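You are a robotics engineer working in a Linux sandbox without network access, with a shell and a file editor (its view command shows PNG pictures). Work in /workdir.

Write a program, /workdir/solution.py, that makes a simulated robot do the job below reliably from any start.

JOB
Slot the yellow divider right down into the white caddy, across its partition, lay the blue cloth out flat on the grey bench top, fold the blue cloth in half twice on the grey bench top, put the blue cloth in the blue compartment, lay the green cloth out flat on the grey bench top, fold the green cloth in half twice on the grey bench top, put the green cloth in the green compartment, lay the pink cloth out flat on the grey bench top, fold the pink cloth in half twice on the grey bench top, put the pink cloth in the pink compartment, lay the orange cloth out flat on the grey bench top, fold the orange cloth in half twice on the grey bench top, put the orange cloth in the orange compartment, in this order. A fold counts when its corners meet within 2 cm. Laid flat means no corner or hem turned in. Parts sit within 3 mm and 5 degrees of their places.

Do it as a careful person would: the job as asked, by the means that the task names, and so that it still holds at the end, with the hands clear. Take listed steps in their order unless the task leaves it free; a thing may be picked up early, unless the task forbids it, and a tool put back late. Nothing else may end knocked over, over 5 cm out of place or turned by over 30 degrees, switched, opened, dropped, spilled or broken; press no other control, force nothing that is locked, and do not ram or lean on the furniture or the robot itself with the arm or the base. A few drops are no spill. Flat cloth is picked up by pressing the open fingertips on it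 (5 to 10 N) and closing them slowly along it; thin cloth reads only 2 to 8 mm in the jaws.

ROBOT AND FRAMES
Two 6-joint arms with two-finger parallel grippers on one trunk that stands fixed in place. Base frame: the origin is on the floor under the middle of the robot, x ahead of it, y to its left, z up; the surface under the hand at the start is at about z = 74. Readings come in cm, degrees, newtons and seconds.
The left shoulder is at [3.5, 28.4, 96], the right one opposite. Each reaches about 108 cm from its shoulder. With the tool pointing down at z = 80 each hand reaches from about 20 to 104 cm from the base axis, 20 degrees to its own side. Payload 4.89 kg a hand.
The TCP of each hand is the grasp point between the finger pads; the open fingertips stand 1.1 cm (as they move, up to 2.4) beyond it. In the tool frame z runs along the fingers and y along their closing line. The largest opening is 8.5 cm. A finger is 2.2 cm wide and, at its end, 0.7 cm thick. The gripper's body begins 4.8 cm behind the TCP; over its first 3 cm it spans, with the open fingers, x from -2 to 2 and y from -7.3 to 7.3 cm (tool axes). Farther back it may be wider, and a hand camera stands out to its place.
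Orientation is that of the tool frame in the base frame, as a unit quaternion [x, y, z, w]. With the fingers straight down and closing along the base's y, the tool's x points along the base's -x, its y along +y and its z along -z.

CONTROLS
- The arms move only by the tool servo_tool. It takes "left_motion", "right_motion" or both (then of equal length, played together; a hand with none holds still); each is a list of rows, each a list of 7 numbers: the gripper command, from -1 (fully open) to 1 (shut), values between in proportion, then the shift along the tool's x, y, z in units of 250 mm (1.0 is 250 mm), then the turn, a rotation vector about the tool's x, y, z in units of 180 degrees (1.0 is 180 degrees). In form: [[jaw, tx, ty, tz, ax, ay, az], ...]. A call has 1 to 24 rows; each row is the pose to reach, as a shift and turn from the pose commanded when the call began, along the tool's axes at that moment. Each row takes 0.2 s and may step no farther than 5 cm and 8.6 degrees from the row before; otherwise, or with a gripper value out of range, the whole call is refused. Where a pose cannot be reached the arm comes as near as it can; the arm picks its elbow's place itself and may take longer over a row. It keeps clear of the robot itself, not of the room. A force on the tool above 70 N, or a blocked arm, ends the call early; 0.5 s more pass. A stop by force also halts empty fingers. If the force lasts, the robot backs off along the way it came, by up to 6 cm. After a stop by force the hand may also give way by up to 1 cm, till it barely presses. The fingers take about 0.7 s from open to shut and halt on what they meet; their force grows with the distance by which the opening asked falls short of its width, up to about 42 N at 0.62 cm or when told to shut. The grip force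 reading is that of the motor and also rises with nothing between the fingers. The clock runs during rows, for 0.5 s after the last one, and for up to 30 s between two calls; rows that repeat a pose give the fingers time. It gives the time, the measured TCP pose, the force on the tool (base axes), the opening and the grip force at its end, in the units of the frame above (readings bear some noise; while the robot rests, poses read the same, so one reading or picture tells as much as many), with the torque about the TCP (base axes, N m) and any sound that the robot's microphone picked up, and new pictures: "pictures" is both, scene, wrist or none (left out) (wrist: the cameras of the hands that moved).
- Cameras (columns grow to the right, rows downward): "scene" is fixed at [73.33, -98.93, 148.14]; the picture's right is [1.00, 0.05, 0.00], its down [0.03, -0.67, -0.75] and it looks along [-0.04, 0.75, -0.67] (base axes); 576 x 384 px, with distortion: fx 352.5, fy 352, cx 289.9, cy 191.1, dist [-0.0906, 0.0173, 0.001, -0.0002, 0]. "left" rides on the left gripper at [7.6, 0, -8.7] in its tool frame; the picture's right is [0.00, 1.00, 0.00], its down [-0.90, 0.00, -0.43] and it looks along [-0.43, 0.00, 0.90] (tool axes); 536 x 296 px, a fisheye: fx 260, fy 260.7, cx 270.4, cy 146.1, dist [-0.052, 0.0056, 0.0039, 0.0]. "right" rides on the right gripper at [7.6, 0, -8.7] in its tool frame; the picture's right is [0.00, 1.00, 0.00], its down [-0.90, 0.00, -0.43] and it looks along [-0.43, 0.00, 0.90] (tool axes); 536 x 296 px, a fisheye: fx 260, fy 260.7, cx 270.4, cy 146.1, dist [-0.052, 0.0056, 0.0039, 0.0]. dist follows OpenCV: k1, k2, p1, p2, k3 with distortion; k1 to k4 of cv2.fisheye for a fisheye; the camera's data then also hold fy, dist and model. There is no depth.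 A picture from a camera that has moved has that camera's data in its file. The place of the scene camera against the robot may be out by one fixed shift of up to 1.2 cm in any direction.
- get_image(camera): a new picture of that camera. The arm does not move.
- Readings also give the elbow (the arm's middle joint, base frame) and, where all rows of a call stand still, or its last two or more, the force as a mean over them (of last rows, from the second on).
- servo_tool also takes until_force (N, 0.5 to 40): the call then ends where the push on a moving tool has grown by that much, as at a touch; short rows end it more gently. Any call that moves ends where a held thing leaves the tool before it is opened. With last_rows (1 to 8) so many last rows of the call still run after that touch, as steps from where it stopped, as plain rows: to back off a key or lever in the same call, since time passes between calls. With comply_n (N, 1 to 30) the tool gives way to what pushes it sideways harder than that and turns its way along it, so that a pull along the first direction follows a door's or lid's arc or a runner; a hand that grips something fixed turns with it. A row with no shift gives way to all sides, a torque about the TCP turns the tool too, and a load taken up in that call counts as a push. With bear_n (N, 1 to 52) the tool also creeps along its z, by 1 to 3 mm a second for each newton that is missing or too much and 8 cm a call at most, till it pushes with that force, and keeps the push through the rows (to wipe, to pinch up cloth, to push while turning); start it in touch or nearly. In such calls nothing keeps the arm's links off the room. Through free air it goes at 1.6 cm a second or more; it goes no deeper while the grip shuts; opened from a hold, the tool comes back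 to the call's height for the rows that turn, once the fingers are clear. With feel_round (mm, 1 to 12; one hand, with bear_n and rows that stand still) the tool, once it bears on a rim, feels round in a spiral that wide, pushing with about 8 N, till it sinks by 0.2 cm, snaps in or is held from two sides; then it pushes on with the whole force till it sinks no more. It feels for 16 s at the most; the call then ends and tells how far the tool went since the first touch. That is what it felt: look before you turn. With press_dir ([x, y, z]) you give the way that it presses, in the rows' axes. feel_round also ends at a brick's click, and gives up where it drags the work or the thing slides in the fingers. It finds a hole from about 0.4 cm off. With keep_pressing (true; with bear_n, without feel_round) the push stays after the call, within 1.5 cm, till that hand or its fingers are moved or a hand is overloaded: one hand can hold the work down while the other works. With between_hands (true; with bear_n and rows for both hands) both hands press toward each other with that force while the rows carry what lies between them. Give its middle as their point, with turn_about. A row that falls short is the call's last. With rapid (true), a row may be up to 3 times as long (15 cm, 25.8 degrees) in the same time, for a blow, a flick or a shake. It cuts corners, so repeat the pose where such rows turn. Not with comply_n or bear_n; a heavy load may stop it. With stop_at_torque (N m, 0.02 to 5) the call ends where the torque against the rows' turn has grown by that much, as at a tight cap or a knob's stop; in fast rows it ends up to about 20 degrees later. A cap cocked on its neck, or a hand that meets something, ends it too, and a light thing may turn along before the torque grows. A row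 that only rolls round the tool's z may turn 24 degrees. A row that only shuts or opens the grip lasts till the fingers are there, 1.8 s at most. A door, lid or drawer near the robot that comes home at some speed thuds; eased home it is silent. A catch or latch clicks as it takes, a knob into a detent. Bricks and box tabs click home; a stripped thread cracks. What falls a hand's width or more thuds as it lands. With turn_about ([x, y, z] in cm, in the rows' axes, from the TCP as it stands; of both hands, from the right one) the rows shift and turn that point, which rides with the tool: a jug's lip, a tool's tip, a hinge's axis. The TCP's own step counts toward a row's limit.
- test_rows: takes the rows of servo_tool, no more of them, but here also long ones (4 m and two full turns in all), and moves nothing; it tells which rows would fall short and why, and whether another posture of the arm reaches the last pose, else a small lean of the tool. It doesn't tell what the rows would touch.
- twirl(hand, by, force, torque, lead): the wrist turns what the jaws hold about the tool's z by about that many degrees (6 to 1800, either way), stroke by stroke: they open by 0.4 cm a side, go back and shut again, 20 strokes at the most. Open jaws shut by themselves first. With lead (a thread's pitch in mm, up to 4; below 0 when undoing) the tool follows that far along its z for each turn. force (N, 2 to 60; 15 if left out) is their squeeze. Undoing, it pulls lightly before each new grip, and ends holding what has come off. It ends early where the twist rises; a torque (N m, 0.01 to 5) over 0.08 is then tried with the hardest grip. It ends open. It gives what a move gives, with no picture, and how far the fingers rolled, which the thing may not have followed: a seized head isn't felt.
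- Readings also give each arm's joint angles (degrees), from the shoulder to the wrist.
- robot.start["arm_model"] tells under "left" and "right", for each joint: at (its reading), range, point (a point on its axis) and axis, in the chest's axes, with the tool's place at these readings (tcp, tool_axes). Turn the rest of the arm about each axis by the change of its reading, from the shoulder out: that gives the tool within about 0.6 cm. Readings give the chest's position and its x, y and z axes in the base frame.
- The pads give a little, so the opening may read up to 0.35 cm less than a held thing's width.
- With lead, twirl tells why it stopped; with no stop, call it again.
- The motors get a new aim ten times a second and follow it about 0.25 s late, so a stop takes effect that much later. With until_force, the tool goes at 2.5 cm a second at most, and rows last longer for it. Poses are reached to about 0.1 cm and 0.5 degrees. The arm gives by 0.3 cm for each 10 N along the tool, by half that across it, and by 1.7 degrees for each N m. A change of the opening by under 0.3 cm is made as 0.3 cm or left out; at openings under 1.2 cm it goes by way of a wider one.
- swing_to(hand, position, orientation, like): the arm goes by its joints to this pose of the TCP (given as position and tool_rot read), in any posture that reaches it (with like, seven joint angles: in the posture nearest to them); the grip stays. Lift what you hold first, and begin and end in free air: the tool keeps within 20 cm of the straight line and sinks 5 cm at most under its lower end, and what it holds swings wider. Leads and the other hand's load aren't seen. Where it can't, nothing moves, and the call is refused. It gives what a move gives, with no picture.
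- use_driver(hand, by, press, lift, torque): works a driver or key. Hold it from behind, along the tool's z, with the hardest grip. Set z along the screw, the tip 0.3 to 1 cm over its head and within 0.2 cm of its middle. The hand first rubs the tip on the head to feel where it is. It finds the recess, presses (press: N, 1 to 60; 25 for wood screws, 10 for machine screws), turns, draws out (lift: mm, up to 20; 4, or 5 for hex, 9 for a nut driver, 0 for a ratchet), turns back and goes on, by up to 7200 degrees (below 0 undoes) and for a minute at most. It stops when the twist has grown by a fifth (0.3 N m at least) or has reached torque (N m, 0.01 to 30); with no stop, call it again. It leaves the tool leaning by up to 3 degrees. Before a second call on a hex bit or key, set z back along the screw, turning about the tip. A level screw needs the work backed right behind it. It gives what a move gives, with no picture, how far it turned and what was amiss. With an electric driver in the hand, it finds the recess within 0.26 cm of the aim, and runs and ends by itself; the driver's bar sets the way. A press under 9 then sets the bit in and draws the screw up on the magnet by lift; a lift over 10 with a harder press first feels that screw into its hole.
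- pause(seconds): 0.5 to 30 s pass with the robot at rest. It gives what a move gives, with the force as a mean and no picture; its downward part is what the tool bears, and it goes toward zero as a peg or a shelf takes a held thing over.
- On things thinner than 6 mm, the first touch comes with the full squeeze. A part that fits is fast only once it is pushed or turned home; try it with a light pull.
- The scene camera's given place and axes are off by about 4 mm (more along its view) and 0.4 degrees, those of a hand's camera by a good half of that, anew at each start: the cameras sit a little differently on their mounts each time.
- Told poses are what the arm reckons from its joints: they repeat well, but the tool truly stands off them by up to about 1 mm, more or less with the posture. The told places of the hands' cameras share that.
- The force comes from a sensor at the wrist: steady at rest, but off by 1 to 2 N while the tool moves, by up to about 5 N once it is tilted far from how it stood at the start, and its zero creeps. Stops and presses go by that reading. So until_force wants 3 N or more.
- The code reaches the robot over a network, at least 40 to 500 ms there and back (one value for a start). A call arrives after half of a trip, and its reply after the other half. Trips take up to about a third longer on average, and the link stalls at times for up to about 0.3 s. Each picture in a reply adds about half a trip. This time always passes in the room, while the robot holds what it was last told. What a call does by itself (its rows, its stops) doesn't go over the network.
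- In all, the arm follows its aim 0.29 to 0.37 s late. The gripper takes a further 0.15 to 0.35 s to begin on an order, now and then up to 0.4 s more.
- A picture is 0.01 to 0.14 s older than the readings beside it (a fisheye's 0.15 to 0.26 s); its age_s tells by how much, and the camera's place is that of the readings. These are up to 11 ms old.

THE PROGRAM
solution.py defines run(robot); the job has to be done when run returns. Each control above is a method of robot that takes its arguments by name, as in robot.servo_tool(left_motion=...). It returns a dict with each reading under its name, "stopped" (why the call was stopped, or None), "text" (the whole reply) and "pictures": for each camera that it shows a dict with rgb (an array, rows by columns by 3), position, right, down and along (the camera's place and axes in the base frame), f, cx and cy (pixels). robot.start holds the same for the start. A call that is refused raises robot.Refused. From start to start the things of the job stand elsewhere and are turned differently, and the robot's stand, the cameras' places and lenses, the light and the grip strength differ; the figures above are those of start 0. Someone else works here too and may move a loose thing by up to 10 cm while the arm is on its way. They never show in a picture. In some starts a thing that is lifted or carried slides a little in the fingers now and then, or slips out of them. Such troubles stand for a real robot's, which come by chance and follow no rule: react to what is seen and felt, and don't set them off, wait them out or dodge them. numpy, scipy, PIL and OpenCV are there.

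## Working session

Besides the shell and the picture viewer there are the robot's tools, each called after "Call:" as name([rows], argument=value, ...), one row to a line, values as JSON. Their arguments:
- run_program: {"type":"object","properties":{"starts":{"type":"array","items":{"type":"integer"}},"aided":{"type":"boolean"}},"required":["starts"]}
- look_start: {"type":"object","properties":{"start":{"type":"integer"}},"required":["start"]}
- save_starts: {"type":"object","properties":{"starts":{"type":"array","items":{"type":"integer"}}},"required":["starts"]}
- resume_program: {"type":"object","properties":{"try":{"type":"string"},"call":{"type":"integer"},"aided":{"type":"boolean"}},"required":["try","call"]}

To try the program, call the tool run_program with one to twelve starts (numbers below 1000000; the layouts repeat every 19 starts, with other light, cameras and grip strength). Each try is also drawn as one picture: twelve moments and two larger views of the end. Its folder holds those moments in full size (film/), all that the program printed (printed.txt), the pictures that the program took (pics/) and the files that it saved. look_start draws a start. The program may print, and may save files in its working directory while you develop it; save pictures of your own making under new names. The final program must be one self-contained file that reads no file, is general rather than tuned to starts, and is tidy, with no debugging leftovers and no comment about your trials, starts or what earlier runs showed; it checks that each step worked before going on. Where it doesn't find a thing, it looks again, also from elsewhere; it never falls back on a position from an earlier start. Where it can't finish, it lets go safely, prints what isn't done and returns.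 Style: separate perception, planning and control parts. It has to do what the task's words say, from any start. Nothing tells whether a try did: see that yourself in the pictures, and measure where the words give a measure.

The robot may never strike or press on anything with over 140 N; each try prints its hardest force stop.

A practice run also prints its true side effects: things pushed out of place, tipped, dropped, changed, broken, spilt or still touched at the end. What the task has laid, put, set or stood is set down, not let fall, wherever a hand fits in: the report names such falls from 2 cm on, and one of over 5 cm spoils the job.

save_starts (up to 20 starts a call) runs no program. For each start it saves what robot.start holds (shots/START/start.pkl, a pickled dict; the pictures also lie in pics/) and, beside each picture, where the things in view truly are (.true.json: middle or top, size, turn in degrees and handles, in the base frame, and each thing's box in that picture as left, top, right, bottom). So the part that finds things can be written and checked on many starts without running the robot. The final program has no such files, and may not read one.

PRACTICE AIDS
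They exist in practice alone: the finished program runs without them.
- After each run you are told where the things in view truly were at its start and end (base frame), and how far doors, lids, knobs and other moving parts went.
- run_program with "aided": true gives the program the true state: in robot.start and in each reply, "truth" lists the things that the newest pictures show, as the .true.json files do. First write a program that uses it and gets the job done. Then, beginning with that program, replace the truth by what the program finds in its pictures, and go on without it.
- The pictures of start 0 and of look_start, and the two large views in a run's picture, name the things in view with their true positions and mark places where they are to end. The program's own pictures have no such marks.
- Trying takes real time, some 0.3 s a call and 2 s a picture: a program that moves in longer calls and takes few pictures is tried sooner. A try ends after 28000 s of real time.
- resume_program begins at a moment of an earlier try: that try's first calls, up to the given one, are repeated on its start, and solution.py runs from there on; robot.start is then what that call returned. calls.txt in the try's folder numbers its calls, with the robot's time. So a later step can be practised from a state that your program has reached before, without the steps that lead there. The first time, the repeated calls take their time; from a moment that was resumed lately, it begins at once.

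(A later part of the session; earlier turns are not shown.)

```bash
cd /workdir && cat src/p3_plan.py src/p5_control.py
```

```text
# ======================================================================================
# Planning
# ======================================================================================

POINTING_DOWN = np.diag([-1.0, 1.0, -1.0])
CAMERA_IN_TOOL = np.array([7.6, 0.0, -8.7])
FINGERTIP_HALF_SIZE = np.array([1.1, 0.7])
FINGER_RISE = 1.3  # how far the fingertips draw back as they open


@dataclass(frozen=True)
class Pose:
    """A pose of a hand. At yaw 0 and lean 0 the fingers point down and close along the base's y;
    a positive lean swings them away from the hand's camera."""
    position: np.ndarray
    yaw: float = 0.0
    lean: float = 0.0
    opening: float = FULL_OPENING
    roll: float = 0.0

    @classmethod
    def of(cls, position, axes, rough_yaw, opening):
        yaw, pitch, roll = Rotation.from_matrix(axes @ POINTING_DOWN).as_euler("ZYX", degrees=True)
        return cls(np.array(position, float), wrap(yaw, about=rough_yaw), -pitch, opening, roll)

    @cached_property
    def axes(self):
        return turn("ZYX", [self.yaw, -self.lean, self.roll]) @ POINTING_DOWN

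    @property
    def xy(self):
        return self.position[:2]

    @property
    def tips(self):
        return self.position + (FINGERTIP - FINGER_RISE * (self.opening / FULL_OPENING) ** 2) * self.axes[:, 2]

    def but(self, **changes):
        return replace(self, **changes)

    def at(self, xy=None, z=None):
        return self.but(position=at_height(self.xy if xy is None else xy, self.position[2] if z is None else z))

    def raised(self, by):
        return self.at(z=self.position[2] + by)

    def spun(self, by):
        """The pose turned about the hand's own axis."""
        return Pose.of(self.position, self.axes @ turn("z", -by), self.yaw + by, self.opening)

    def swung(self, by):
        """The pose turned about the line between the fingertips, with the wrist going away from the camera."""
        pose = Pose.of(self.position, self.axes @ turn("y", by), self.yaw, self.opening)
        return pose.but(position=pose.position + self.tips - pose.tips)

    def toward(self, other, share):
        return Pose(*(a + share * (b - a) for a, b in zip(astuple(self), astuple(other))))


def touching(xy, z, yaw, opening=0.0, tilt=(0.0, 0.0)):
    """The pose that has the fingertips over a place and their lowest edge at a height.

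    'tilt' points the way that the wrist leans; its length is the angle.
    """
    pose = Pose(at_height(xy, z), yaw, -direction(yaw) @ tilt, opening, -leftward(direction(yaw)) @ tilt)
    edge = abs(pose.axes[2, :2]) @ (FINGERTIP_HALF_SIZE + [0, opening / 2])
    return pose.but(position=2 * pose.position - pose.tips).raised(edge)


def viewpoint(xy, z, yaw=0.0, lean=-14.0):
    """The pose that puts the hand's camera over a place, which then shows clear of the fingers."""
    pose = Pose(at_height(xy, z), yaw, lean)
    return pose.but(position=pose.position - pose.axes @ CAMERA_IN_TOOL)


class Reach:
    """A simple model of the two arms: what they reach and how near they come to each other."""

    PLATE_EDGE = (10.5, -15.0)  # the upper front edge of the plate that bears the arms: ahead of and above their bases

    def __init__(self, start):
        self.bench_x, self.bench_z = 0.0, NOMINAL_BENCH_Z  # the bench's near edge
        self.base = {}
        for hand in HANDS:
            model = start["arm_model"][hand]
            joints = np.array(model["point"]) + start["chest position"]
            tcp = np.array(model["tcp"]) + start["chest position"]
            sideways = np.array(model["axis"][1])
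            in_plane = joints - np.outer(joints @ sideways, sideways)
            self.base[hand] = joints[0]
            self.length = norm(in_plane[3] - in_plane[1]) + norm(in_plane[4] - in_plane[3])
            self.offset = abs((joints[5] - joints[0]) @ sideways)
            self.hand_length = abs((joints[5] - tcp) @ model["axis"][6])
            self.wrist_length = abs((joints[6] - joints[5]) @ model["axis"][5])

    def wrist(self, pose):
        return pose.position - self.hand_length * pose.axes[:, 2]

    def bearing(self, hand, xy):
        """The heading of the arm's plane; the hand can turn nearly half a turn either way from it."""
        ray = np.asarray(xy)[:2] - self.base[hand][:2]
        return heading(ray) + SIDE[hand] * np.degrees(np.arcsin(min(1.0, self.offset / norm(ray))))

    def wrist_joints(self, hand, pose):
        """The places of the wrist's three joints, from the hand's to the forearm's."""
        wrist = self.wrist(pose)
        left = at_height(direction(self.bearing(hand, wrist) + 90), 0)
        bend = wrist - self.wrist_length * unit(np.cross(pose.axes[:, 2], left))
        return wrist, bend, bend + SIDE[hand] * self.offset * left

    def spare(self, hand, pose):
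        """How much of the arm's length is left over in this pose."""
        return self.length - norm(self.wrist_joints(hand, pose)[2] - self.base[hand])

    def reaches(self, hand, pose):
        wrist, bend, forearm = self.wrist_joints(hand, pose)
        base = self.base[hand]
        clears_trunk = norm(np.maximum((bend - base)[::2] - self.PLATE_EDGE, 0)) > 4.8 and forearm[0] > base[0] + 15
        clears_bench = norm(np.maximum([self.bench_x - forearm[0], forearm[2] - self.bench_z], 0)) > 8.3
        twist = wrap(heading((bend - wrist) @ pose.axes), about=pose.yaw - self.bearing(hand, wrist))
        return (clears_trunk and clears_bench and wrist[0] > base[0] + 16.5 and norm(forearm - base) < self.length - 2.5
                and abs(twist) < 168)

    def allows(self, *stages, gap=1.5):
        return all(all(self.reaches(*item) for item in poses.items()) and self.gap(self.with_rests(poses)) > gap
                   for poses in stages)

    def passes(self, first, last):
        """Whether the arms keep clear of each other on the straight way between two pairs of poses."""
        least = min(3.3, self.gap(first), max(self.gap(last), 1.5)) - 0.3
        return all(self.gap({hand: first[hand].toward(last[hand], share) for hand in HANDS}) > least
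                   for share in np.linspace(0.1, 1, 10))

    def drawn_in(self, hand, pose):
        """The pose, moved toward the arm's base as far as it takes to reach it with ease."""
        for _ in range(60):
            if self.spare(hand, pose) > 4:
                break
            pose = pose.at(pose.xy + unit(self.base[hand][:2] - pose.xy))
        return pose

    def balls(self, hand, pose):
        """Middles and radii of balls that cover the hand, its camera, the wrist and the forearm."""
        wrist, bend, forearm = self.wrist_joints(hand, pose)
        forward = at_height(direction(self.bearing(hand, wrist)), 0)
        spread = 2.0 + pose.opening / 3
        in_tool = [(0, pose.opening / 2, 0), (0, -pose.opening / 2, 0), (0, spread, -6), (0, -spread, -6),
                   CAMERA_IN_TOOL, (0, 0, -12), (0, 0, -18)]
        on_arm = [wrist, (wrist + bend) / 2, bend, (bend + forearm) / 2, *(forearm - back * forward for back in (0, 8, 16))]
        middles = np.vstack([pose.position + np.array(in_tool) @ pose.axes.T, on_arm])
        return middles, np.array([2.0, 2.0, 2.8, 2.8, 3.2, 4.8, 4.8] + [5.0] * len(on_arm))

    def gap(self, poses):
        """The least distance between the two arms."""
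        (a, radii_a), (b, radii_b) = (self.balls(hand, poses[hand]) for hand in HANDS)
        return float((norm(a[:, None] - b) - radii_a[:, None] - radii_b).min())

    def rest(self, hand, yaw=0.0):
        """A pose out of the way of the other hand and of its camera."""
        return Pose(at_height(self.base[hand][:2] + [40.0, SIDE[hand] * 8.0], self.bench_z + 30),
                    float(np.clip(yaw, -120, 120)))

    def with_rests(self, poses, now=None):
        return {hand: poses.get(hand) or self.rest(hand, now[hand].yaw if now else 0.0) for hand in HANDS}

    def route(self, now, goals):
        """The stages that take the hands to goals, over the things on the bench and round each other."""
        goals = self.with_rests(goals, now)
        clear = self.bench_z + FINGERTIP + 7
        first, last = ({hand: pose.at(z=max(pose.position[2], clear)) for hand, pose in poses.items()}
                       for poses in (now, goals))
        ways = [[]] + [[{**first, hand: last[hand]}] for hand in HANDS]
        for hand in HANDS:
            aside = self.rest(hand, first[hand].yaw)
            ways.append([{**first, hand: aside}, {**last, hand: aside}])
        apart = [self.with_rests({}, poses) for poses in (first, last)]
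        via = next((via for via in ways if all(map(self.passes, [first] + via, via + [last]))), apart)
        stages = [first]
        for stage in (*via, last):
            midway = {hand: stages[-1][hand].toward(stage[hand], 0.5) for hand in HANDS}
            if min(self.spare(*item) for item in midway.items()) < 2.5:
                stages.append({hand: self.drawn_in(hand, pose) for hand, pose in midway.items()})
            stages.append(stage)
        return stages + [goals]

    def lookout(self, hand, xy, z, yaw):
        """The pose, turned as little as may be from a yaw, from which a hand looks down on a place."""
        wished = [viewpoint(xy, z, angle) for angle in range(-120, 121, 30)]
        options = [(self.drawn_in(hand, pose), pose) for pose in wished]
        return min(((norm(pose.xy - wish.xy) + abs(pose.yaw - yaw) / 30, pose) for pose, wish in options
                    if self.allows({hand: pose})), key=lambda option: option[0], default=(np.inf, None))


# ======================================================================================
# Control
# ======================================================================================

class Arms:
    """Moves the hands through poses of the base frame, and takes pictures."""

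    MOST_ROWS = 24

    def __init__(self, robot):
        self.robot = robot
        self.reply = robot.start
        self.opening = {hand: self.width(hand) if self.width(hand) > 1.0 else 0.0 for hand in HANDS}
        self.tint = {}
        self.mount_error = {}

    def width(self, hand):
        return min(self.reply[f"{hand}_gripper_width"], FULL_OPENING)

    def pose(self, hand):
        axes = Rotation.from_quat(self.reply[f"{hand}_tool_rot"]).as_matrix()
        joints = self.reply[f"{hand}_joint angles"]
        return Pose.of(self.reply[f"{hand}_position"], axes, SIDE[hand] * (joints[-1] - joints[0]), self.opening[hand])

    def poses(self, hands=HANDS):
        return {hand: self.pose(hand) for hand in hands}

    def view_of(self, camera, picture):
        if camera not in self.tint:
            self.tint[camera] = View.tint_of(picture)
        return View(picture, self.tint[camera], self.mount_error.get(camera))

    def look(self, camera):
        return self.view_of(camera, self.robot.get_image(camera=camera)["pictures"][camera])

    def jaw_command(self, opening):
        return 1 - 2 * np.clip(opening, LEAST_OPENING, FULL_OPENING) / FULL_OPENING if opening > 0.01 else 1.0

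    def rows(self, paths):
        """The controls' arguments for equally long lists of poses, one row for each."""
        motions = {}
        for hand, now in self.poses(paths).items():
            rows, turned = motions.setdefault(f"{hand}_motion", []), np.zeros(3)
            for pose in paths[hand]:
                short = Rotation.from_matrix(now.axes.T @ pose.axes).as_rotvec() / np.pi
                long = short - 2 * unit(short)
                turned = short if norm(short - turned) <= norm(long - turned) else long
                shift = now.axes.T @ (pose.position - now.position) / 25.0
                rows.append(np.r_[self.jaw_command(pose.opening), shift, turned].tolist())
        return motions

    def paths(self, stages, step, step_turn=8.0):
        """Divides the straight ways between stages into rows. Each stage gives poses for the same hands."""
        paths = {hand: [pose] for hand, pose in self.poses(stages[0]).items()}
        for stage in stages:
            legs = {hand: (paths[hand][-1], stage[hand]) for hand in paths}
            count = int(np.ceil(max(max(norm(b.position - a.position) / step, 1,
                                        np.hypot(abs(b.yaw - a.yaw) + abs(b.roll - a.roll), b.lean - a.lean) / step_turn)
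                                    for a, b in legs.values())))
            for hand, (a, b) in legs.items():
                paths[hand] += [a.toward(b, (row + 1) / count) for row in range(count)]
        return {hand: path[1:] for hand, path in paths.items()}

    def can_follow(self, stages):
        """Asks the robot whether the arms would get through the stages."""
        paths = {hand: path[:self.MOST_ROWS] for hand, path in self.paths(stages, 100, 120).items()}
        try:
            reply = self.robot.test_rows(**self.rows(paths))
        except self.robot.Refused:
            return True
        return not any(f"{hand} hand would fall short" in reply for hand in HANDS)

    def play(self, paths, **options):
        """Plays equally long lists of poses. Gives why it stopped, or None."""
        try:
            self.reply = self.robot.servo_tool(**self.rows(paths), **options)
        except self.robot.Refused as refusal:
            raise Trouble(f"a move was refused ({refusal})") from refusal
        for hand, path in paths.items():
            self.opening[hand] = path[-1].opening
        return self.reply["stopped"]

    def move(self, stages, step=4.5, **options):
        """Moves hands together along straight lines through stages. Gives why it stopped, or None."""
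        paths = self.paths(stages, step)
        while any(paths.values()):
            part = {hand: path[:self.MOST_ROWS] for hand, path in paths.items()}
            stopped, done = self.play(part, **options), self.MOST_ROWS
            if stopped and "left the tool" in stopped and any(self.opening[hand] > 0 for hand in part):
                done = int(np.argmin(sum(norm([pose.position for pose in path] - self.pose(hand).position)
                                         for hand, path in part.items())))
            elif stopped:
                return stopped
            elif "bear_n" not in options and not self.arrive({hand: path[-1] for hand, path in part.items()}, step):
                return "a hand fell short of its goal"
            paths = {hand: path[done:] for hand, path in paths.items()}
        return None

    def is_at(self, hand, goal):
        now = self.pose(hand)
        return norm(now.position - goal.position) < 1.0 and abs(now.yaw - goal.yaw) + abs(now.lean - goal.lean) < 5

    def arrive(self, goals, step):
        """Whether the hands are at their goals, or get there at a second go."""
        if not all(self.is_at(*item) for item in goals.items()):
            self.play({hand: path[:self.MOST_ROWS] for hand, path in self.paths([goals] * 2, step).items()})
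        return all(self.is_at(*item) for item in goals.items())

    def follow(self, stages, **options):
        """A move that has to reach its end."""
        stopped = self.move(stages, **options)
        if stopped:
            raise Trouble(stopped)

    def shut(self, hands, rows=3, **options):
        """Shuts the fingers in even steps, with the hands at rest."""
        return self.play({hand: [now.but(opening=width) for width in
                                 (*np.linspace(now.opening, LEAST_OPENING, rows), 0.0, 0.0)]
                          for hand, now in self.poses(hands).items()}, **options)

    def open(self, hands, opening):
        self.play({hand: [now.but(opening=opening)] * 2 for hand, now in self.poses(hands).items()})
```

```bash
cd /workdir && cat src/p6_hands.py
```

```text
class Hands:
    """What the hands do over the bench."""

    def __init__(self, arms, reach):
        self.arms, self.reach = arms, reach

    def route(self, *stages):
        """The way to the first of some stages and on through the others; a hand that has no part in them rests."""
        now = self.arms.poses()
        route = self.reach.route(now, stages[0]) + [self.reach.with_rests(stage, now) for stage in stages[1:]]
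        moving = [hand for hand in HANDS
                  if hand in stages[0] or not all(self.arms.is_at(hand, stage[hand]) for stage in route)]
        return [{hand: stage[hand] for hand in moving} for stage in route]

    def travel(self, *stages):
        self.arms.follow(self.route(*stages))

    def find(self, plans):
        """The first of some plans that the arms can carry out, or None."""
        likely = itertools.islice((plan for plan in plans if plan.suits(self.reach)), 40)
        return next((plan for plan in likely if self.arms.can_follow(self.route(*plan.landmarks(self.reach)))), None)

    def choose(self, plans):
        plan = self.find(plans)
        if plan is None:
            raise Trouble("the arms cannot get at it")
        return plan

    def lifts(self, hands, *heights):
        return [{hand: now.raised(height) for hand, now in self.arms.poses(hands).items()} for height in heights]

    def holding(self, least=0.02):
        return [hand for hand in HANDS if self.arms.opening[hand] == 0 and self.arms.width(hand) > least]

    def check_hold(self, hands, least=0.02):
        if len(self.holding(least)) < len(hands):
            raise Trouble("the fingers hold nothing")

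    def feel(self, hand, point, yaw, above=1.2, press=4):
        """Presses the shut fingertips on a surface at about a point. Gives the surface's height."""
        pose = touching(point, point[2], yaw)
        self.travel({hand: pose.raised(above)})
        self.arms.move([{hand: pose.raised(-1.0)}], step=0.25, until_force=press)
        self.arms.move(self.lifts([hand], 0, 0, 0), bear_n=press)
        return self.arms.pose(hand).tips[2]

    # ---- the divider ----

    def take(self, hand, grip):
        self.arms.follow([{hand: grip}], step=0.5, until_force=8)
        self.arms.shut([hand])
        self.check_hold([hand])

    def carry(self, hand, goal):
        """Lifts what a hand holds straight up to a goal's height, and takes it there."""
        self.arms.follow([{hand: self.arms.pose(hand).at(z=goal.position[2])}, {hand: goal}, {hand: goal}], step=2)
        self.check_hold([hand])

    def slot(self, hand, seat):
        """Works the held divider down toward its seat. Gives how far above it the divider has stopped."""
        self.arms.move([{hand: pose} for pose in slotting(seat)], step=0.3, until_force=18)
        self.check_hold([hand])
        return self.arms.pose(hand).position[2] - divider_grip(seat).position[2]

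    def put_back(self, hand, grip):
        self.carry(hand, grip.raised(7))
        self.arms.move([{hand: grip}], step=0.4, until_force=8)

    # ---- cloth ----

    def pinch(self, poses):
        """Presses the open fingertips on cloth, shuts them along it and lifts a little."""
        self.travel(*({hand: pose.raised(height) for hand, pose in poses.items()} for height in (0.9, 0.4, 0.18)))
        self.arms.shut(poses, rows=int(1.4 * max(pose.opening for pose in poses.values()) + 0.6), bear_n=7)
        self.arms.move(self.lifts(poses, 0.25, 0.3, 0.35, 0.5, 3))
        self.check_hold(poses, 0.12)

    def lay(self, plan, opening=RELEASE):
        """Lays the hanging cloth down and lets go of it."""
        self.check_hold(plan.grips)
        self.arms.follow(plan.descent(), step=2.7)
        self.arms.open(plan.grips, opening)
        self.arms.move([plan.retreat(opening)], step=2)

    def spread(self, plan):
        """Lifts a cloth till it hangs free, and lays it down along the plan's track."""
        self.pinch(plan.grips)
        self.arms.follow(plan.ascent(self.reach), step=4)
        self.lay(self.stretch(plan) if len(plan.grips) == 2 else plan, 1.5)

    def stretch(self, plan):
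        """Draws the hands apart till the cloth between them is just taut. Gives the plan for that span."""
        widest = replace(plan, track=plan.track.spanning(1.3 * CLOTH_SIDE))
        self.arms.move([widest.hanging()], step=0.2, until_force=3)
        left, right = self.arms.poses().values()
        return replace(plan, track=plan.track.spanning(norm(left.tips - right.tips) - 0.4))

    def stroke(self, plan):
        self.travel(*plan.approach())
        self.arms.follow(plan.push(), bear_n=5)

    def fold(self, plan):
        self.pinch(plan.grips)
        self.arms.follow(plan.ascent(self.reach), step=2.7)
        self.lay(plan)

    def clamp(self, plan):
        """Clamps the overhanging corners and lifts them."""
        self.travel(plan.approach())
        self.arms.follow([plan.entry()], step=0.5, until_force=8)
        self.arms.follow(plan.closing())
        self.check_hold(plan.approach(), 0.12)
        self.arms.follow(plan.ascent(), step=2.7)

    def put_down(self, plan):
        """Lays the clamped cloth down and draws the fingers out."""
        self.check_hold(plan.retreat())
        self.arms.follow(plan.descent(), step=2)
        self.arms.open(plan.retreat(), RELEASE)
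        self.arms.move([plan.retreat()], step=1)

    def let_go(self, spot):
        """Opens and clears the hands. A cloth that hangs from them is first laid down about a spot."""
        held = self.arms.poses(self.holding())
        if any(pose.tips[2] > spot[2] + 5 for pose in held.values()):
            shift = spot - np.mean([pose.tips for pose in held.values()], 0)
            stages = [{hand: self.reach.drawn_in(hand, pose.but(position=pose.position + by)) for hand, pose in held.items()}
                      for by in (at_height(shift, 0) - [7, 0, 0], shift + [7, 0, 2])]
            self.arms.move(self.route(*stages), step=2.7)
        self.arms.open(HANDS, 3.0)
        self.arms.move([{hand: self.reach.drawn_in(hand, now.raised(8)) for hand, now in self.arms.poses().items()}])


class Lookout:
    """Takes the hands' cameras to where they are needed, and keeps what they have shown."""

    def __init__(self, hands):
        self.hands, self.arms, self.reach = hands, hands.arms, hands.reach
        self.bench = BenchMap()
        self.caddy = None
        self.bare_labels = set(CLOTHS)
        self.hand = "right"  # the leading hand, which is the one on the caddy's side

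    @property
    def z(self):
        return self.reach.bench_z

    def look_from(self, hand, pose):
        pose = self.reach.drawn_in(hand, pose)
        self.arms.move(self.hands.route({hand: pose}, {hand: pose}))
        return self.arms.look(hand)

    def look_down(self, xy, height):
        """Takes a picture from over a place, with the leading hand where it can get there."""
        options = {hand: self.reach.lookout(hand, xy, self.z + height, self.arms.pose(hand).yaw) for hand in HANDS}
        hand = min(HANDS, key=lambda hand: options[hand][0] + 5 * (hand != self.hand))
        view = self.look_from(hand, options[hand][1] or self.reach.rest(hand))
        if self.caddy:
            self.bench.update(view, self.z)
        return view

    def search(self, name, spot, first_views):
        """Gives what 'spot' finds in the first picture that shows it, looking over the whole bench if need be."""
        further = (self.look_down(xy, 50) for xy in ((60, -40), (75, -15), (45, -15), (45, 25), (75, 25)))
        for view in itertools.chain(first_views, further):
            found = spot(view)
            if found:
                return found, view
        raise Trouble(f"the {name} is nowhere to be seen")

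    def note_caddy(self, caddy):
        self.caddy = caddy
        self.bench.solids["caddy"] = rectangle(caddy.position, caddy.yaw, CADDY_SIDE + 2, CADDY_SIDE + 2)

    def see_caddy(self):
        caddy, view = self.search("caddy", lambda view: spot_caddy(view, self.z),
                                  [self.look_down(self.caddy.position[:2], 42)])
        if self.bare_labels:
            self.note_caddy(measure_caddy([view], caddy, self.bare_labels)[0])
        elif norm(caddy.position - self.caddy.position) > 1.5:
            self.note_caddy(caddy)
        return view

    def survey(self):
        """Finds the caddy, and from it the bench's height and the true place of the leading hand's camera."""
        self.note_caddy(self.search("caddy", lambda view: spot_caddy(view, self.z), [self.arms.look("scene")])[0])
        self.hand = min(HANDS, key=lambda hand: norm(self.caddy.position - self.reach.base[hand]))
        views, side = [self.see_caddy()], SIDE[self.hand]
        for inward, height, yaw, lean in ((8, 32, 90, -22), (0, 20, 0, -18), (-4, 30, -90, -22), (34, 30, -90, 8)):
            place = self.caddy.position[:2] - [0, side * inward]
            views.append(self.look_from(self.hand, viewpoint(place, self.z + height, -side * yaw, lean)))
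        caddy, _ = measure_caddy(views, self.caddy, calibrate=True, height_leeway=5)
        floor = self.hands.feel(self.hand, caddy.to_base([*LABELS["blue"], 0]), 0.0)
        caddy, self.arms.mount_error[self.hand] = measure_caddy(
            views, Placed(at_height(caddy.position, floor), caddy.yaw), calibrate=True)
        self.note_caddy(caddy)
        self.reach.bench_z = floor - CADDY_FLOOR
        return views

    def see_divider(self):
        """Measures the caddy, and the divider in its stand."""
        views = self.survey()
        divider, _ = self.search("upright divider", lambda view: spot_divider(view, self.z + 5.8), views)
        divider = measure_divider(views, replace(divider, yaw=wrap(divider.yaw, 180)))
        self.bench.solids["stand"] = rectangle(divider.position, divider.yaw, *STAND_SIZE)
        return divider

    @cached_property
    def edge(self):
        """The bench's near edge."""
        rough = Placed(np.array([self.bench.near_edge(), 0.0, self.z]), 0.0)
        views = (self.look_down(rough.to_base([4, along, 0])[:2], 30) for along in (0, 15))
        edge, _ = self.search("bench's edge", lambda view: measure_edge(view, rough), views)
        self.reach.bench_x = edge.position[0]
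        return edge

    def see_cloth(self, colour, height, thickness, near=None):
        """Looks at a cloth, from elsewhere if need be, till its whole outline shows. None if it isn't on the bench."""
        elsewhere = [(55, 0), (75, 25), (75, -25), (50, 35)]
        cloth = None
        for _ in range(7):
            near = self.bench.place_of(colour) if near is None else near
            if near is None and not elsewhere:
                break
            near = elsewhere.pop(0) if near is None else near
            cloth = find_cloth(self.look_down(near, height), colour, self.z + thickness, near, self.bench.solids["caddy"])
            if cloth and cloth.whole:
                break
            near, height = cloth and cloth.middle, min(height + 5, 55)
        return cloth
```

```bash
cd /workdir && cat sheet.py; cat pv.py; cat src/dev.py src/dev2.py src/dev3.py src/cap.py src/eh.txt; cat build.sh
```

```text
import sys,ast
from tv import *
run=sys.argv[1]; cols=int(sys.argv[2]) if len(sys.argv)>2 else 9; only=sys.argv[3].split(',') if len(sys.argv)>3 else None; T=[]
quiet=len(sys.argv)>4
for d in sorted(glob.glob(f'runs/{run}' if 'start' in run else f'runs/{run}_*')):
    if not quiet: print('\n==',d[5:],end='')
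    L=open(d+'/log.txt').read().split('\n'); plans={}; [plans.setdefault(int(l.split()[1]),[]).extend(ast.literal_eval(l.split(' ',2)[2].split('|')[0])) for l in L if l.startswith('PLAN')]
    for l in L:
        if l.startswith('  #') or not l: continue
        if l.startswith('PLAN'): l='>'+l.split('|')[1]
        if not quiet: print(('\n' if l.startswith(('SEE','VAR')) else '')+' '.join(l.replace(',','').split()).replace('[ ','[').replace('SEE ',''),end=' ')
        if l.startswith('SEE'):
            _,n,cl,th=l.split()[:4]; n=int(n); th=float(th)
            if only and str(th) not in only and cl not in only: continue
            f=f'{d}/v{n:04d}.pkl'; x=load(f); t=x['truth'].get(cl+' cloth')
            c=find_cloth(x['view'],cl,74+th,t['centre'] if t else x['view'].position,CAD(x['truth']) if th<1 else None)
            half=20 if th<.3 else 15 if th<.6 else 10
            top=TopView(x['view'],74+th,c.middle if c else x['view'].position,half,half/110); im,px=draw(top)
            for k,p in enumerate(t['own_corners'] if t else []): cv2.circle(im,px(p),3,(0,255,255) if p[2]<74.9 else (255,255,0),1)
            if c and th<.3:
                for k in c.corners():
                    if k.promise>0.05: cv2.putText(im,f"{k.promise*100:.0f}",px(k.tip),0,0.4,(0,0,200),1)
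            for h,a,b,yaw,_ in plans.get(n,[]): cv2.polylines(im,[np.array([px(q) for q in rectangle((a,b),yaw,2.2,4)])],True,(255,255,255))
            cv2.putText(im,f"{d.split('start')[1]}#{n}",(2,11),0,0.45,(0,0,255),1); T.append(im)
if T: mont(T,'v/a.png',cols,1)
import sys,pickle,glob,cv2,numpy as np
from mont import mont
T=[]
for a in sys.argv[3:]:
    d,ns=a.split(':')
    for n in ns.split(','):
        x=pickle.load(open(f'runs/{d}/v{int(n):04d}.pkl','rb')); im=np.ascontiguousarray(x['pic']['rgb'][:,:,::-1])
        if x['cam']!='scene' and sys.argv[2]!='1': im=np.ascontiguousarray(im[:230,120:420])
        cv2.putText(im,f"{d[-3:]}#{n}",(2,12),0,0.45,(0,0,255),1); T.append(im)
mont(T,'v/a.png',int(sys.argv[1]),float(sys.argv[2]))

# ---- dev only
import time as _time, pickle as _pickle, traceback as _tb
_LOG = open("log.txt", "w"); _T0 = _time.time(); TRUTH = {}; _N = [0]
def print(*x):
    _LOG.write(" ".join(map(str, x)) + "\n"); _LOG.flush()
np.set_printoptions(precision=2, suppress=True, linewidth=200)
def which(robot):
    t = robot.start["truth"]; t = t.get("things") if isinstance(t, dict) else t
    x, y, _ = next(q for q in t if q["name"] == "white cloth caddy")["centre"]; return round(x - 64), round(y + 42)
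def _note(r):
    t = r.get("truth")
    if t:
        for x in (t.get("things") if isinstance(t, dict) else t): TRUTH[x["name"]] = x
class Stop(BaseException): pass
CAP = [1800]
class Spy:
    def __init__(s, robot):
        s._r = robot; s.start = robot.start; s.Refused = robot.Refused; _note(robot.start); s.last = robot.start
    def __getattr__(s, name):
        def call(**kw):
            if _time.time() - _T0 > CAP[0] and name == "test_rows": raise Stop
            _N[0] += 1
            r = getattr(s._r, name)(**kw); _note(r)
            who = ">".join(f.name for f in _tb.extract_stack()[-7:-1] if f.name not in ("play", "move", "go", "<module>", "_run_code", "_run_module_as_main", "run", "wrapped"))
            if name == "get_image":
                p = r["pictures"][kw["camera"]]
                _pickle.dump(dict(pic=p, cam=kw["camera"], truth=dict(TRUTH), who=who), open(f"v{_N[0]:04d}.pkl", "wb"))
                print(f"  #{_N[0]} {who} {kw['camera']}")
            elif name == "test_rows": print(f"  #{_N[0]} test", max(map(len, kw.values())), r["text"][:300].replace("\n", " | "))
            elif "clock" in r:
                hs = [h for h in HANDS if h + "_motion" in kw]
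                extra = [e for e in r["text"].split("chest axes")[-1].split("\n")[1:] if not e.startswith("truth")]
                print(f"  #{_N[0]} {_time.time()-_T0:.0f}s t={r['clock']} {who}", *[f"| {h[0]} {r[h+'_position']} F{r.get(h+'_mean force', r[h+'_contact_force'])} w{r[h+'_gripper_width']} g{r[h+'_grip_force']}" for h in hs], *([">>", extra] if extra else []))
            return r
        return call
def show(name):
    t = TRUTH.get(name)
    if t: print("TRUE", name, *([t["own_corners"], t["lies_open"], t["top_z"]] if "own_corners" in t else [t["centre"], t["yaw"], t.get("tilt")]))
def dist(name):
    t = TRUTH.get(name + " cloth")
    if not t or "own_corners" not in t: return "?"
    c = np.array(t["own_corners"]); return f"{[round(float(norm(c[i, :2] - c[j, :2])), 1) for i, j in ((0, 1), (1, 2), (2, 3), (3, 0), (0, 2), (1, 3))]} {(c[:, 2] - 74).round(1)} {t['lies_open']} top{round(t['top_z'] - 74, 1)}".replace(",", "")
def _after(cls, name, f):
    o = getattr(cls, name)
    def wrapped(self, *a, **k):
        r = None
        try: r = o(self, *a, **k); return r
        finally: f(self, r, *a)
    setattr(cls, name, wrapped)
def _seen(self, c, colour, height, thickness, *a):
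    head = "SEE", _N[0], colour, thickness, "|", f"t{self.arms.reply['clock']:.0f}"
    if c is None: print("VAR NOCLOTH")
    elif thickness < 0.3 and c.opened < 0.78: print(*head, round(c.opened, 2))
    else: print(*head, f"u{c.unevenness():.2f}" if thickness < 0.3 else f"{c.sides.round(1)} d{c.dent():.1f}", "| T", dist(colour))
_after(Lookout, "see_cloth", _seen)
_LOOK = [0]
_after(Arms, "look", lambda *a: _LOOK.__setitem__(0, _N[0]))
def _chosen(self, p, *a):
    if p is None: return
    f = lambda g: [(h[0], *[round(float(x), 1) for x in (*q.tips[:2], q.yaw, q.lean)]) for h, q in g.items()]
    if isinstance(p, Stroking): print("PLAN", _LOOK[0], repr(f(p.at(0, 0, 0, 1.5))), "|", "st" + "/".join(f"{heading(t.way):.0f}" for t in p.tracks))
    elif isinstance(p, Sliding): print("PLAN", _LOOK[0], repr(f({p.hand: p.first})), "|", f"slide{p.last.yaw - p.first.yaw:.0f}")
    elif isinstance(p, Clamping): print("PLAN", _LOOK[0], repr(f(p.closing()[-1])), "|", f"clamp{p.tilt}/{p.splay} y{p.tracks[-1].origin[1] + 4:.0f}", p.spin if isinstance(p, Flipping) else f"to{heading(p.goal.way):.0f}")
    else: print("PLAN", _LOOK[0], repr(f(p.grips)), "|", len(p.grips), f"way{heading(p.track.way):.0f} ", f"t{p.tilt}" * (p.tilt not in (0, 40)), f"d{p.drag}" * (p.drag == 4))
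_after(Hands, "choose", _chosen)
_after(Hands, "pinch", lambda self, r, poses: print("W", [self.arms.width(h) for h in poses]))
_after(Hands, "clamp", lambda self, r, c, *a: print("W", [self.arms.width(h) for h in c.approach()]))
_after(Hands, "stretch", lambda self, r, p: r and print("SPAN", round(r.track.span)))
_after(Hands, "slot", lambda self, r, *a: print("VAR SLOT", r and round(r, 2), self.arms.reply["clock"]))
_after(DividerStep, "feel_in_slot", lambda self, r: (print("FELT", r and (r.position, round(r.dip, 2))), show("yellow divider")))
_after(Cloth, "first_fold_error", lambda self, r, w: print(f"E{r:.2f}"))
_after(Cloth, "second_fold_error", lambda self, r, w: print(f"E{r:.2f} st{self.stagger(w):.1f}"))
_se = stowing_error
def stowing_error(view, caddy, colour):
    r = _se(view, caddy, colour); print("SEE", _N[0], colour, 1.0, f"| E{r:.2f} | T", dist(colour)); return r
_lp = label_in_place
def label_in_place(view, caddy, colour):
    print(f"  L{view.share_of(colour, caddy.to_base(along_sides(on_label(colour, LABEL_SIDE - 1.6), 10))):.2f}"); return _lp(view, caddy, colour)
_run = run
def run(robot):
    try: _run(Spy(robot))
    except Stop: print("VAR STOP")
    except Exception: print("VAR", _tb.format_exc()[-700:])
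LAY = {}
def corners_of(colour): return np.array(TRUTH[colour + " cloth"]["own_corners"])
def note_sides(colour, plan, k):
    if colour + " cloth" not in TRUTH: return
    h, g = next(iter(plan.grips.items())); way = direction(heading(plan.track.way) - plan.track.yaws[h] + g.yaw)
    LAY[k] = (corners_of(colour)[:, :2] - np.mean([p.tips[:2] for p in plan.grips.values()], 0)) @ way
    LAY["z"] = corners_of(colour)[:, 2] - 74
def order(): return np.argsort([{(0, 0): 0, (1, 0): 1, (1, 1): 2, (0, 1): 3}[int(a > 0), int(b > 0)] for a, b in zip(LAY[1], LAY[2])])
def fmt(v): return "[" + " ".join(f"{x:.1f}" for x in v) + "]"
def layers(colour, way):
    c = corners_of(colour)[order()]; m = np.array(TRUTH[colour + " cloth"]["centre"]); q = c[:, :2] - c[0, :2]
    lat = leftward(way) * np.sign((c[:, :2].mean(0) - m[:2]) @ leftward(way))
    return f"MAX {norm(c[:, None, :2] - c[:, :2]).max():.1f} long{fmt(-q[1:] @ way)} lat{fmt(q[1:] @ lat)} z{fmt(c[:, 2] - 74)}"
_AM = {'left': {'at': [10.23, 14.58, 0.0, 92.03, 106.61, 90.01, 10.23], 'range': [[-170.0, 170.0], [-95.0, 112.0], [0.0, 0.0], [2.0, 164.0], [-66.0, 273.0], [-170.0, 170.0], [-175.0, 175.0]], 'point': [[6.0, 42.0, 0.0], [3.55, 28.42, 0.0], [3.55, 28.42, 0.0], [16.41, 39.41, 41.13], [53.37, 32.74, 29.92], [51.12, 20.24, 29.92], [60.96, 18.47, 19.92]], 'axis': [[0.0, 0.0, -1.0], [0.1776, 0.9841, 0.0], [0.0, 0.0, 0.0], [0.1776, 0.9841, 0.0], [-0.1776, -0.9841, 0.0], [0.9841, -0.1776, -0.0001], [0.0001, -0.0003, 1.0]], 'slides': [False, False, False, False, False, False, False], 'tcp': [60.96, 18.47, 5.72], 'tool_axes': [[-1.0, 0.0, 0.0001], [0.0, 1.0, 0.0003], [-0.0001, 0.0003, -1.0]]}, 'right': {'at': [-4.86, -7.1, 0.0, 104.7, 97.55, 89.95, -4.87], 'range': [[-170.0, 170.0], [-95.0, 112.0], [0.0, 0.0], [2.0, 164.0], [-66.0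, 273.0], [-170.0, 170.0], [-175.0, 175.0]], 'point': [[6.0, -42.0, 0.0], [7.17, -28.25, 0.0], [7.17, -28.25, 0.0], [0.83, -40.86, 42.17], [39.54, -44.15, 36.98], [40.62, -31.49, 36.98], [50.57, -32.33, 26.98]], 'axis': [[0.0, 0.0, 1.0], [0.0846, 0.9964, 0.0], [0.0, 0.0, 0.0], [0.0846, 0.9964, 0.0], [-0.0846, -0.9964, 0.0], [-0.9964, 0.0846, 0.0009], [-0.0009, 0.0009, -1.0]], 'slides': [False, False, False, False, False, False, False], 'tcp': [50.56, -32.32, 12.77], 'tool_axes': [[-1.0, -0.0003, 0.0009], [-0.0003, 1.0, 0.0009], [-0.0009, 0.0009, -1.0]]}}
def resumed(robot):
    robot = Spy(robot); robot.start = dict(robot.start)
    robot.start.setdefault("arm_model", _AM)
    lo = Lookout(Hands(Arms(robot), Reach(robot.start))); lo.arms.look("scene")
    lo.note_caddy(Placed(at_height(np.array(TRUTH["grey bench top"]["top"]) - [6, 29.3, 0], 74.37), 0.0)); lo.reach.bench_z = 73.92
    lo.bench.solids["stand"] = rectangle(lo.caddy.position + [0, 21, 0], 0, *STAND_SIZE)
    return lo
CAP[0] = 3000
OFFS = [(0,0),(0,5),(-5,0),(-15,0),(-10,0),(0,10),(5,0),(-10,5),(0,-5),(5,5),(-10,-5),(5,-10)]
def prelude(robot):
    lo = Lookout(Hands(Arms(robot), Reach(robot.start))); lo.survey(); lo.bench.solids["stand"] = rectangle(lo.caddy.position + [0, 21, 0], 0, 34, 5)
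    s = ClothStep(lo, "blue"); s.moves = iter(range(6)); s.leeway = 5
    s.near = np.array(TRUTH["blue cloth"]["centre"][:2])
    return lo, s
def first(s):
    H = s.hands
    c = s.lay_flat()
    spot = s.spot(); plan = H.choose(first_folds(c, spot, s.room(), s.laid)); note_sides(s.colour, plan, 1)
    H.fold(plan); s.note_laid(spot, plan)
    return s.see(42, 0.4)
_un = Cloth.unevenness
Cloth.unevenness = lambda self: _un(self) - 0.3 * (_un(self) > 0)
def report(s, tag, open_corner, *more):
    cloth = s.see(30, 0.7); e = cloth.second_fold_error(open_corner)
    print("\nRES", tag, _N[0], *more, layers("blue", s.laid), f"E{e:.1f}", "top", round(TRUTH["blue cloth"]["top_z"] - 74, 1)); return cloth
def run(robot):
    try: trial(Spy(robot))
    except Stop: print("VAR STOP")
    except Exception: print("RES", _tb.format_exc()[-130:].replace("\n", " "))
def layers(colour, way):
    c = corners_of(colour)[order()][[1, 0, 3, 2]]; m = np.array(TRUTH[colour + " cloth"]["centre"]); q = c[:3, :2] - c[3, :2]
    lat = leftward(way) * np.sign((c[:, :2].mean(0) - m[:2]) @ leftward(way))
    return f"M {norm(c[:, None, :2] - c[:, :2]).max():.1f} {norm(c[:, None] - c).max():.1f} {fmt(q @ way)}{fmt(q @ lat)} z{fmt(c[:, 2] - 74)}"
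#!/bin/bash
cd /workdir
if [ -n "$1" ]; then cat src/p[0-9]*.py src/dev.py src/dev2.py src/dev3.py src/$1 > solution.py; else cat src/p[0-9]*.py > solution.py; fi
cat src/p[0-9]*.py > lib.py
python3 -m py_compile solution.py
```

```bash
cd /workdir && python3 sheet.py 046_start209 8 green q
```

```text
(no output)
```

View /workdir/v/a.png

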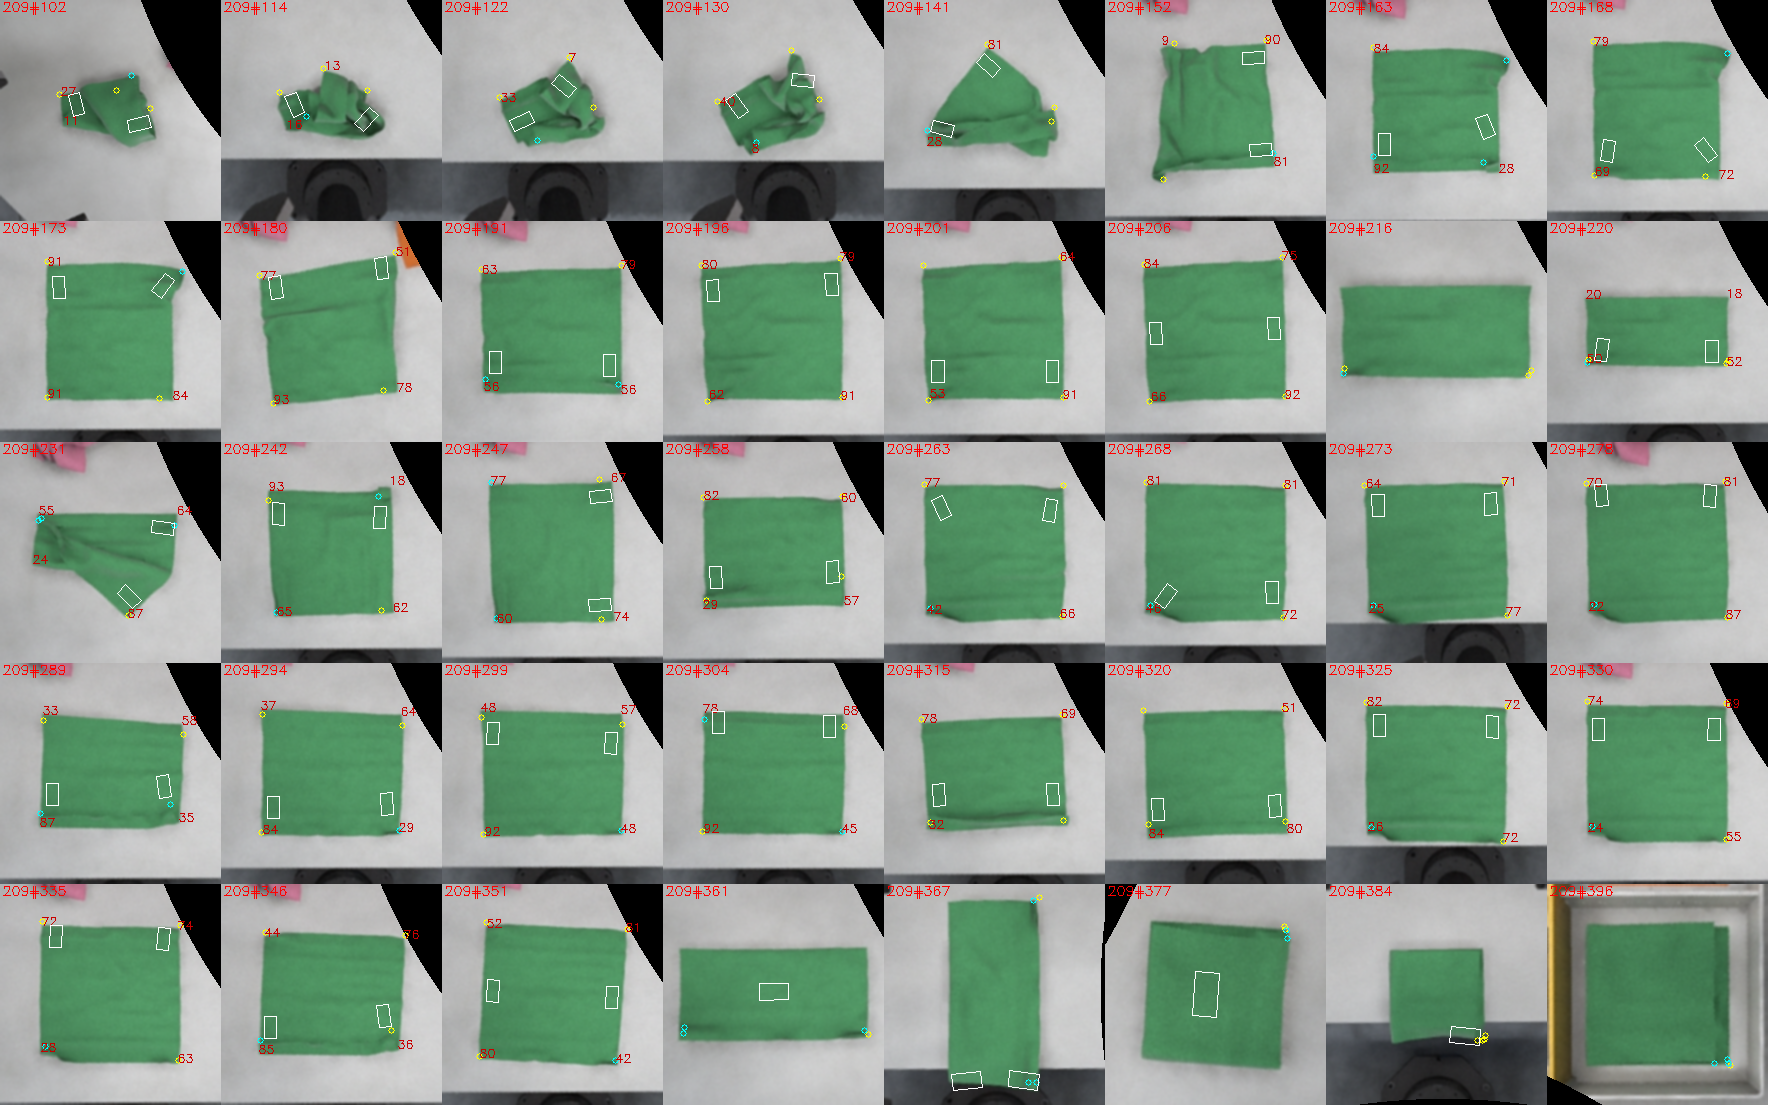

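```bash
cd /workdir && python3 sheet.py 046_start226 8 green q
```

```text
(no output)
```

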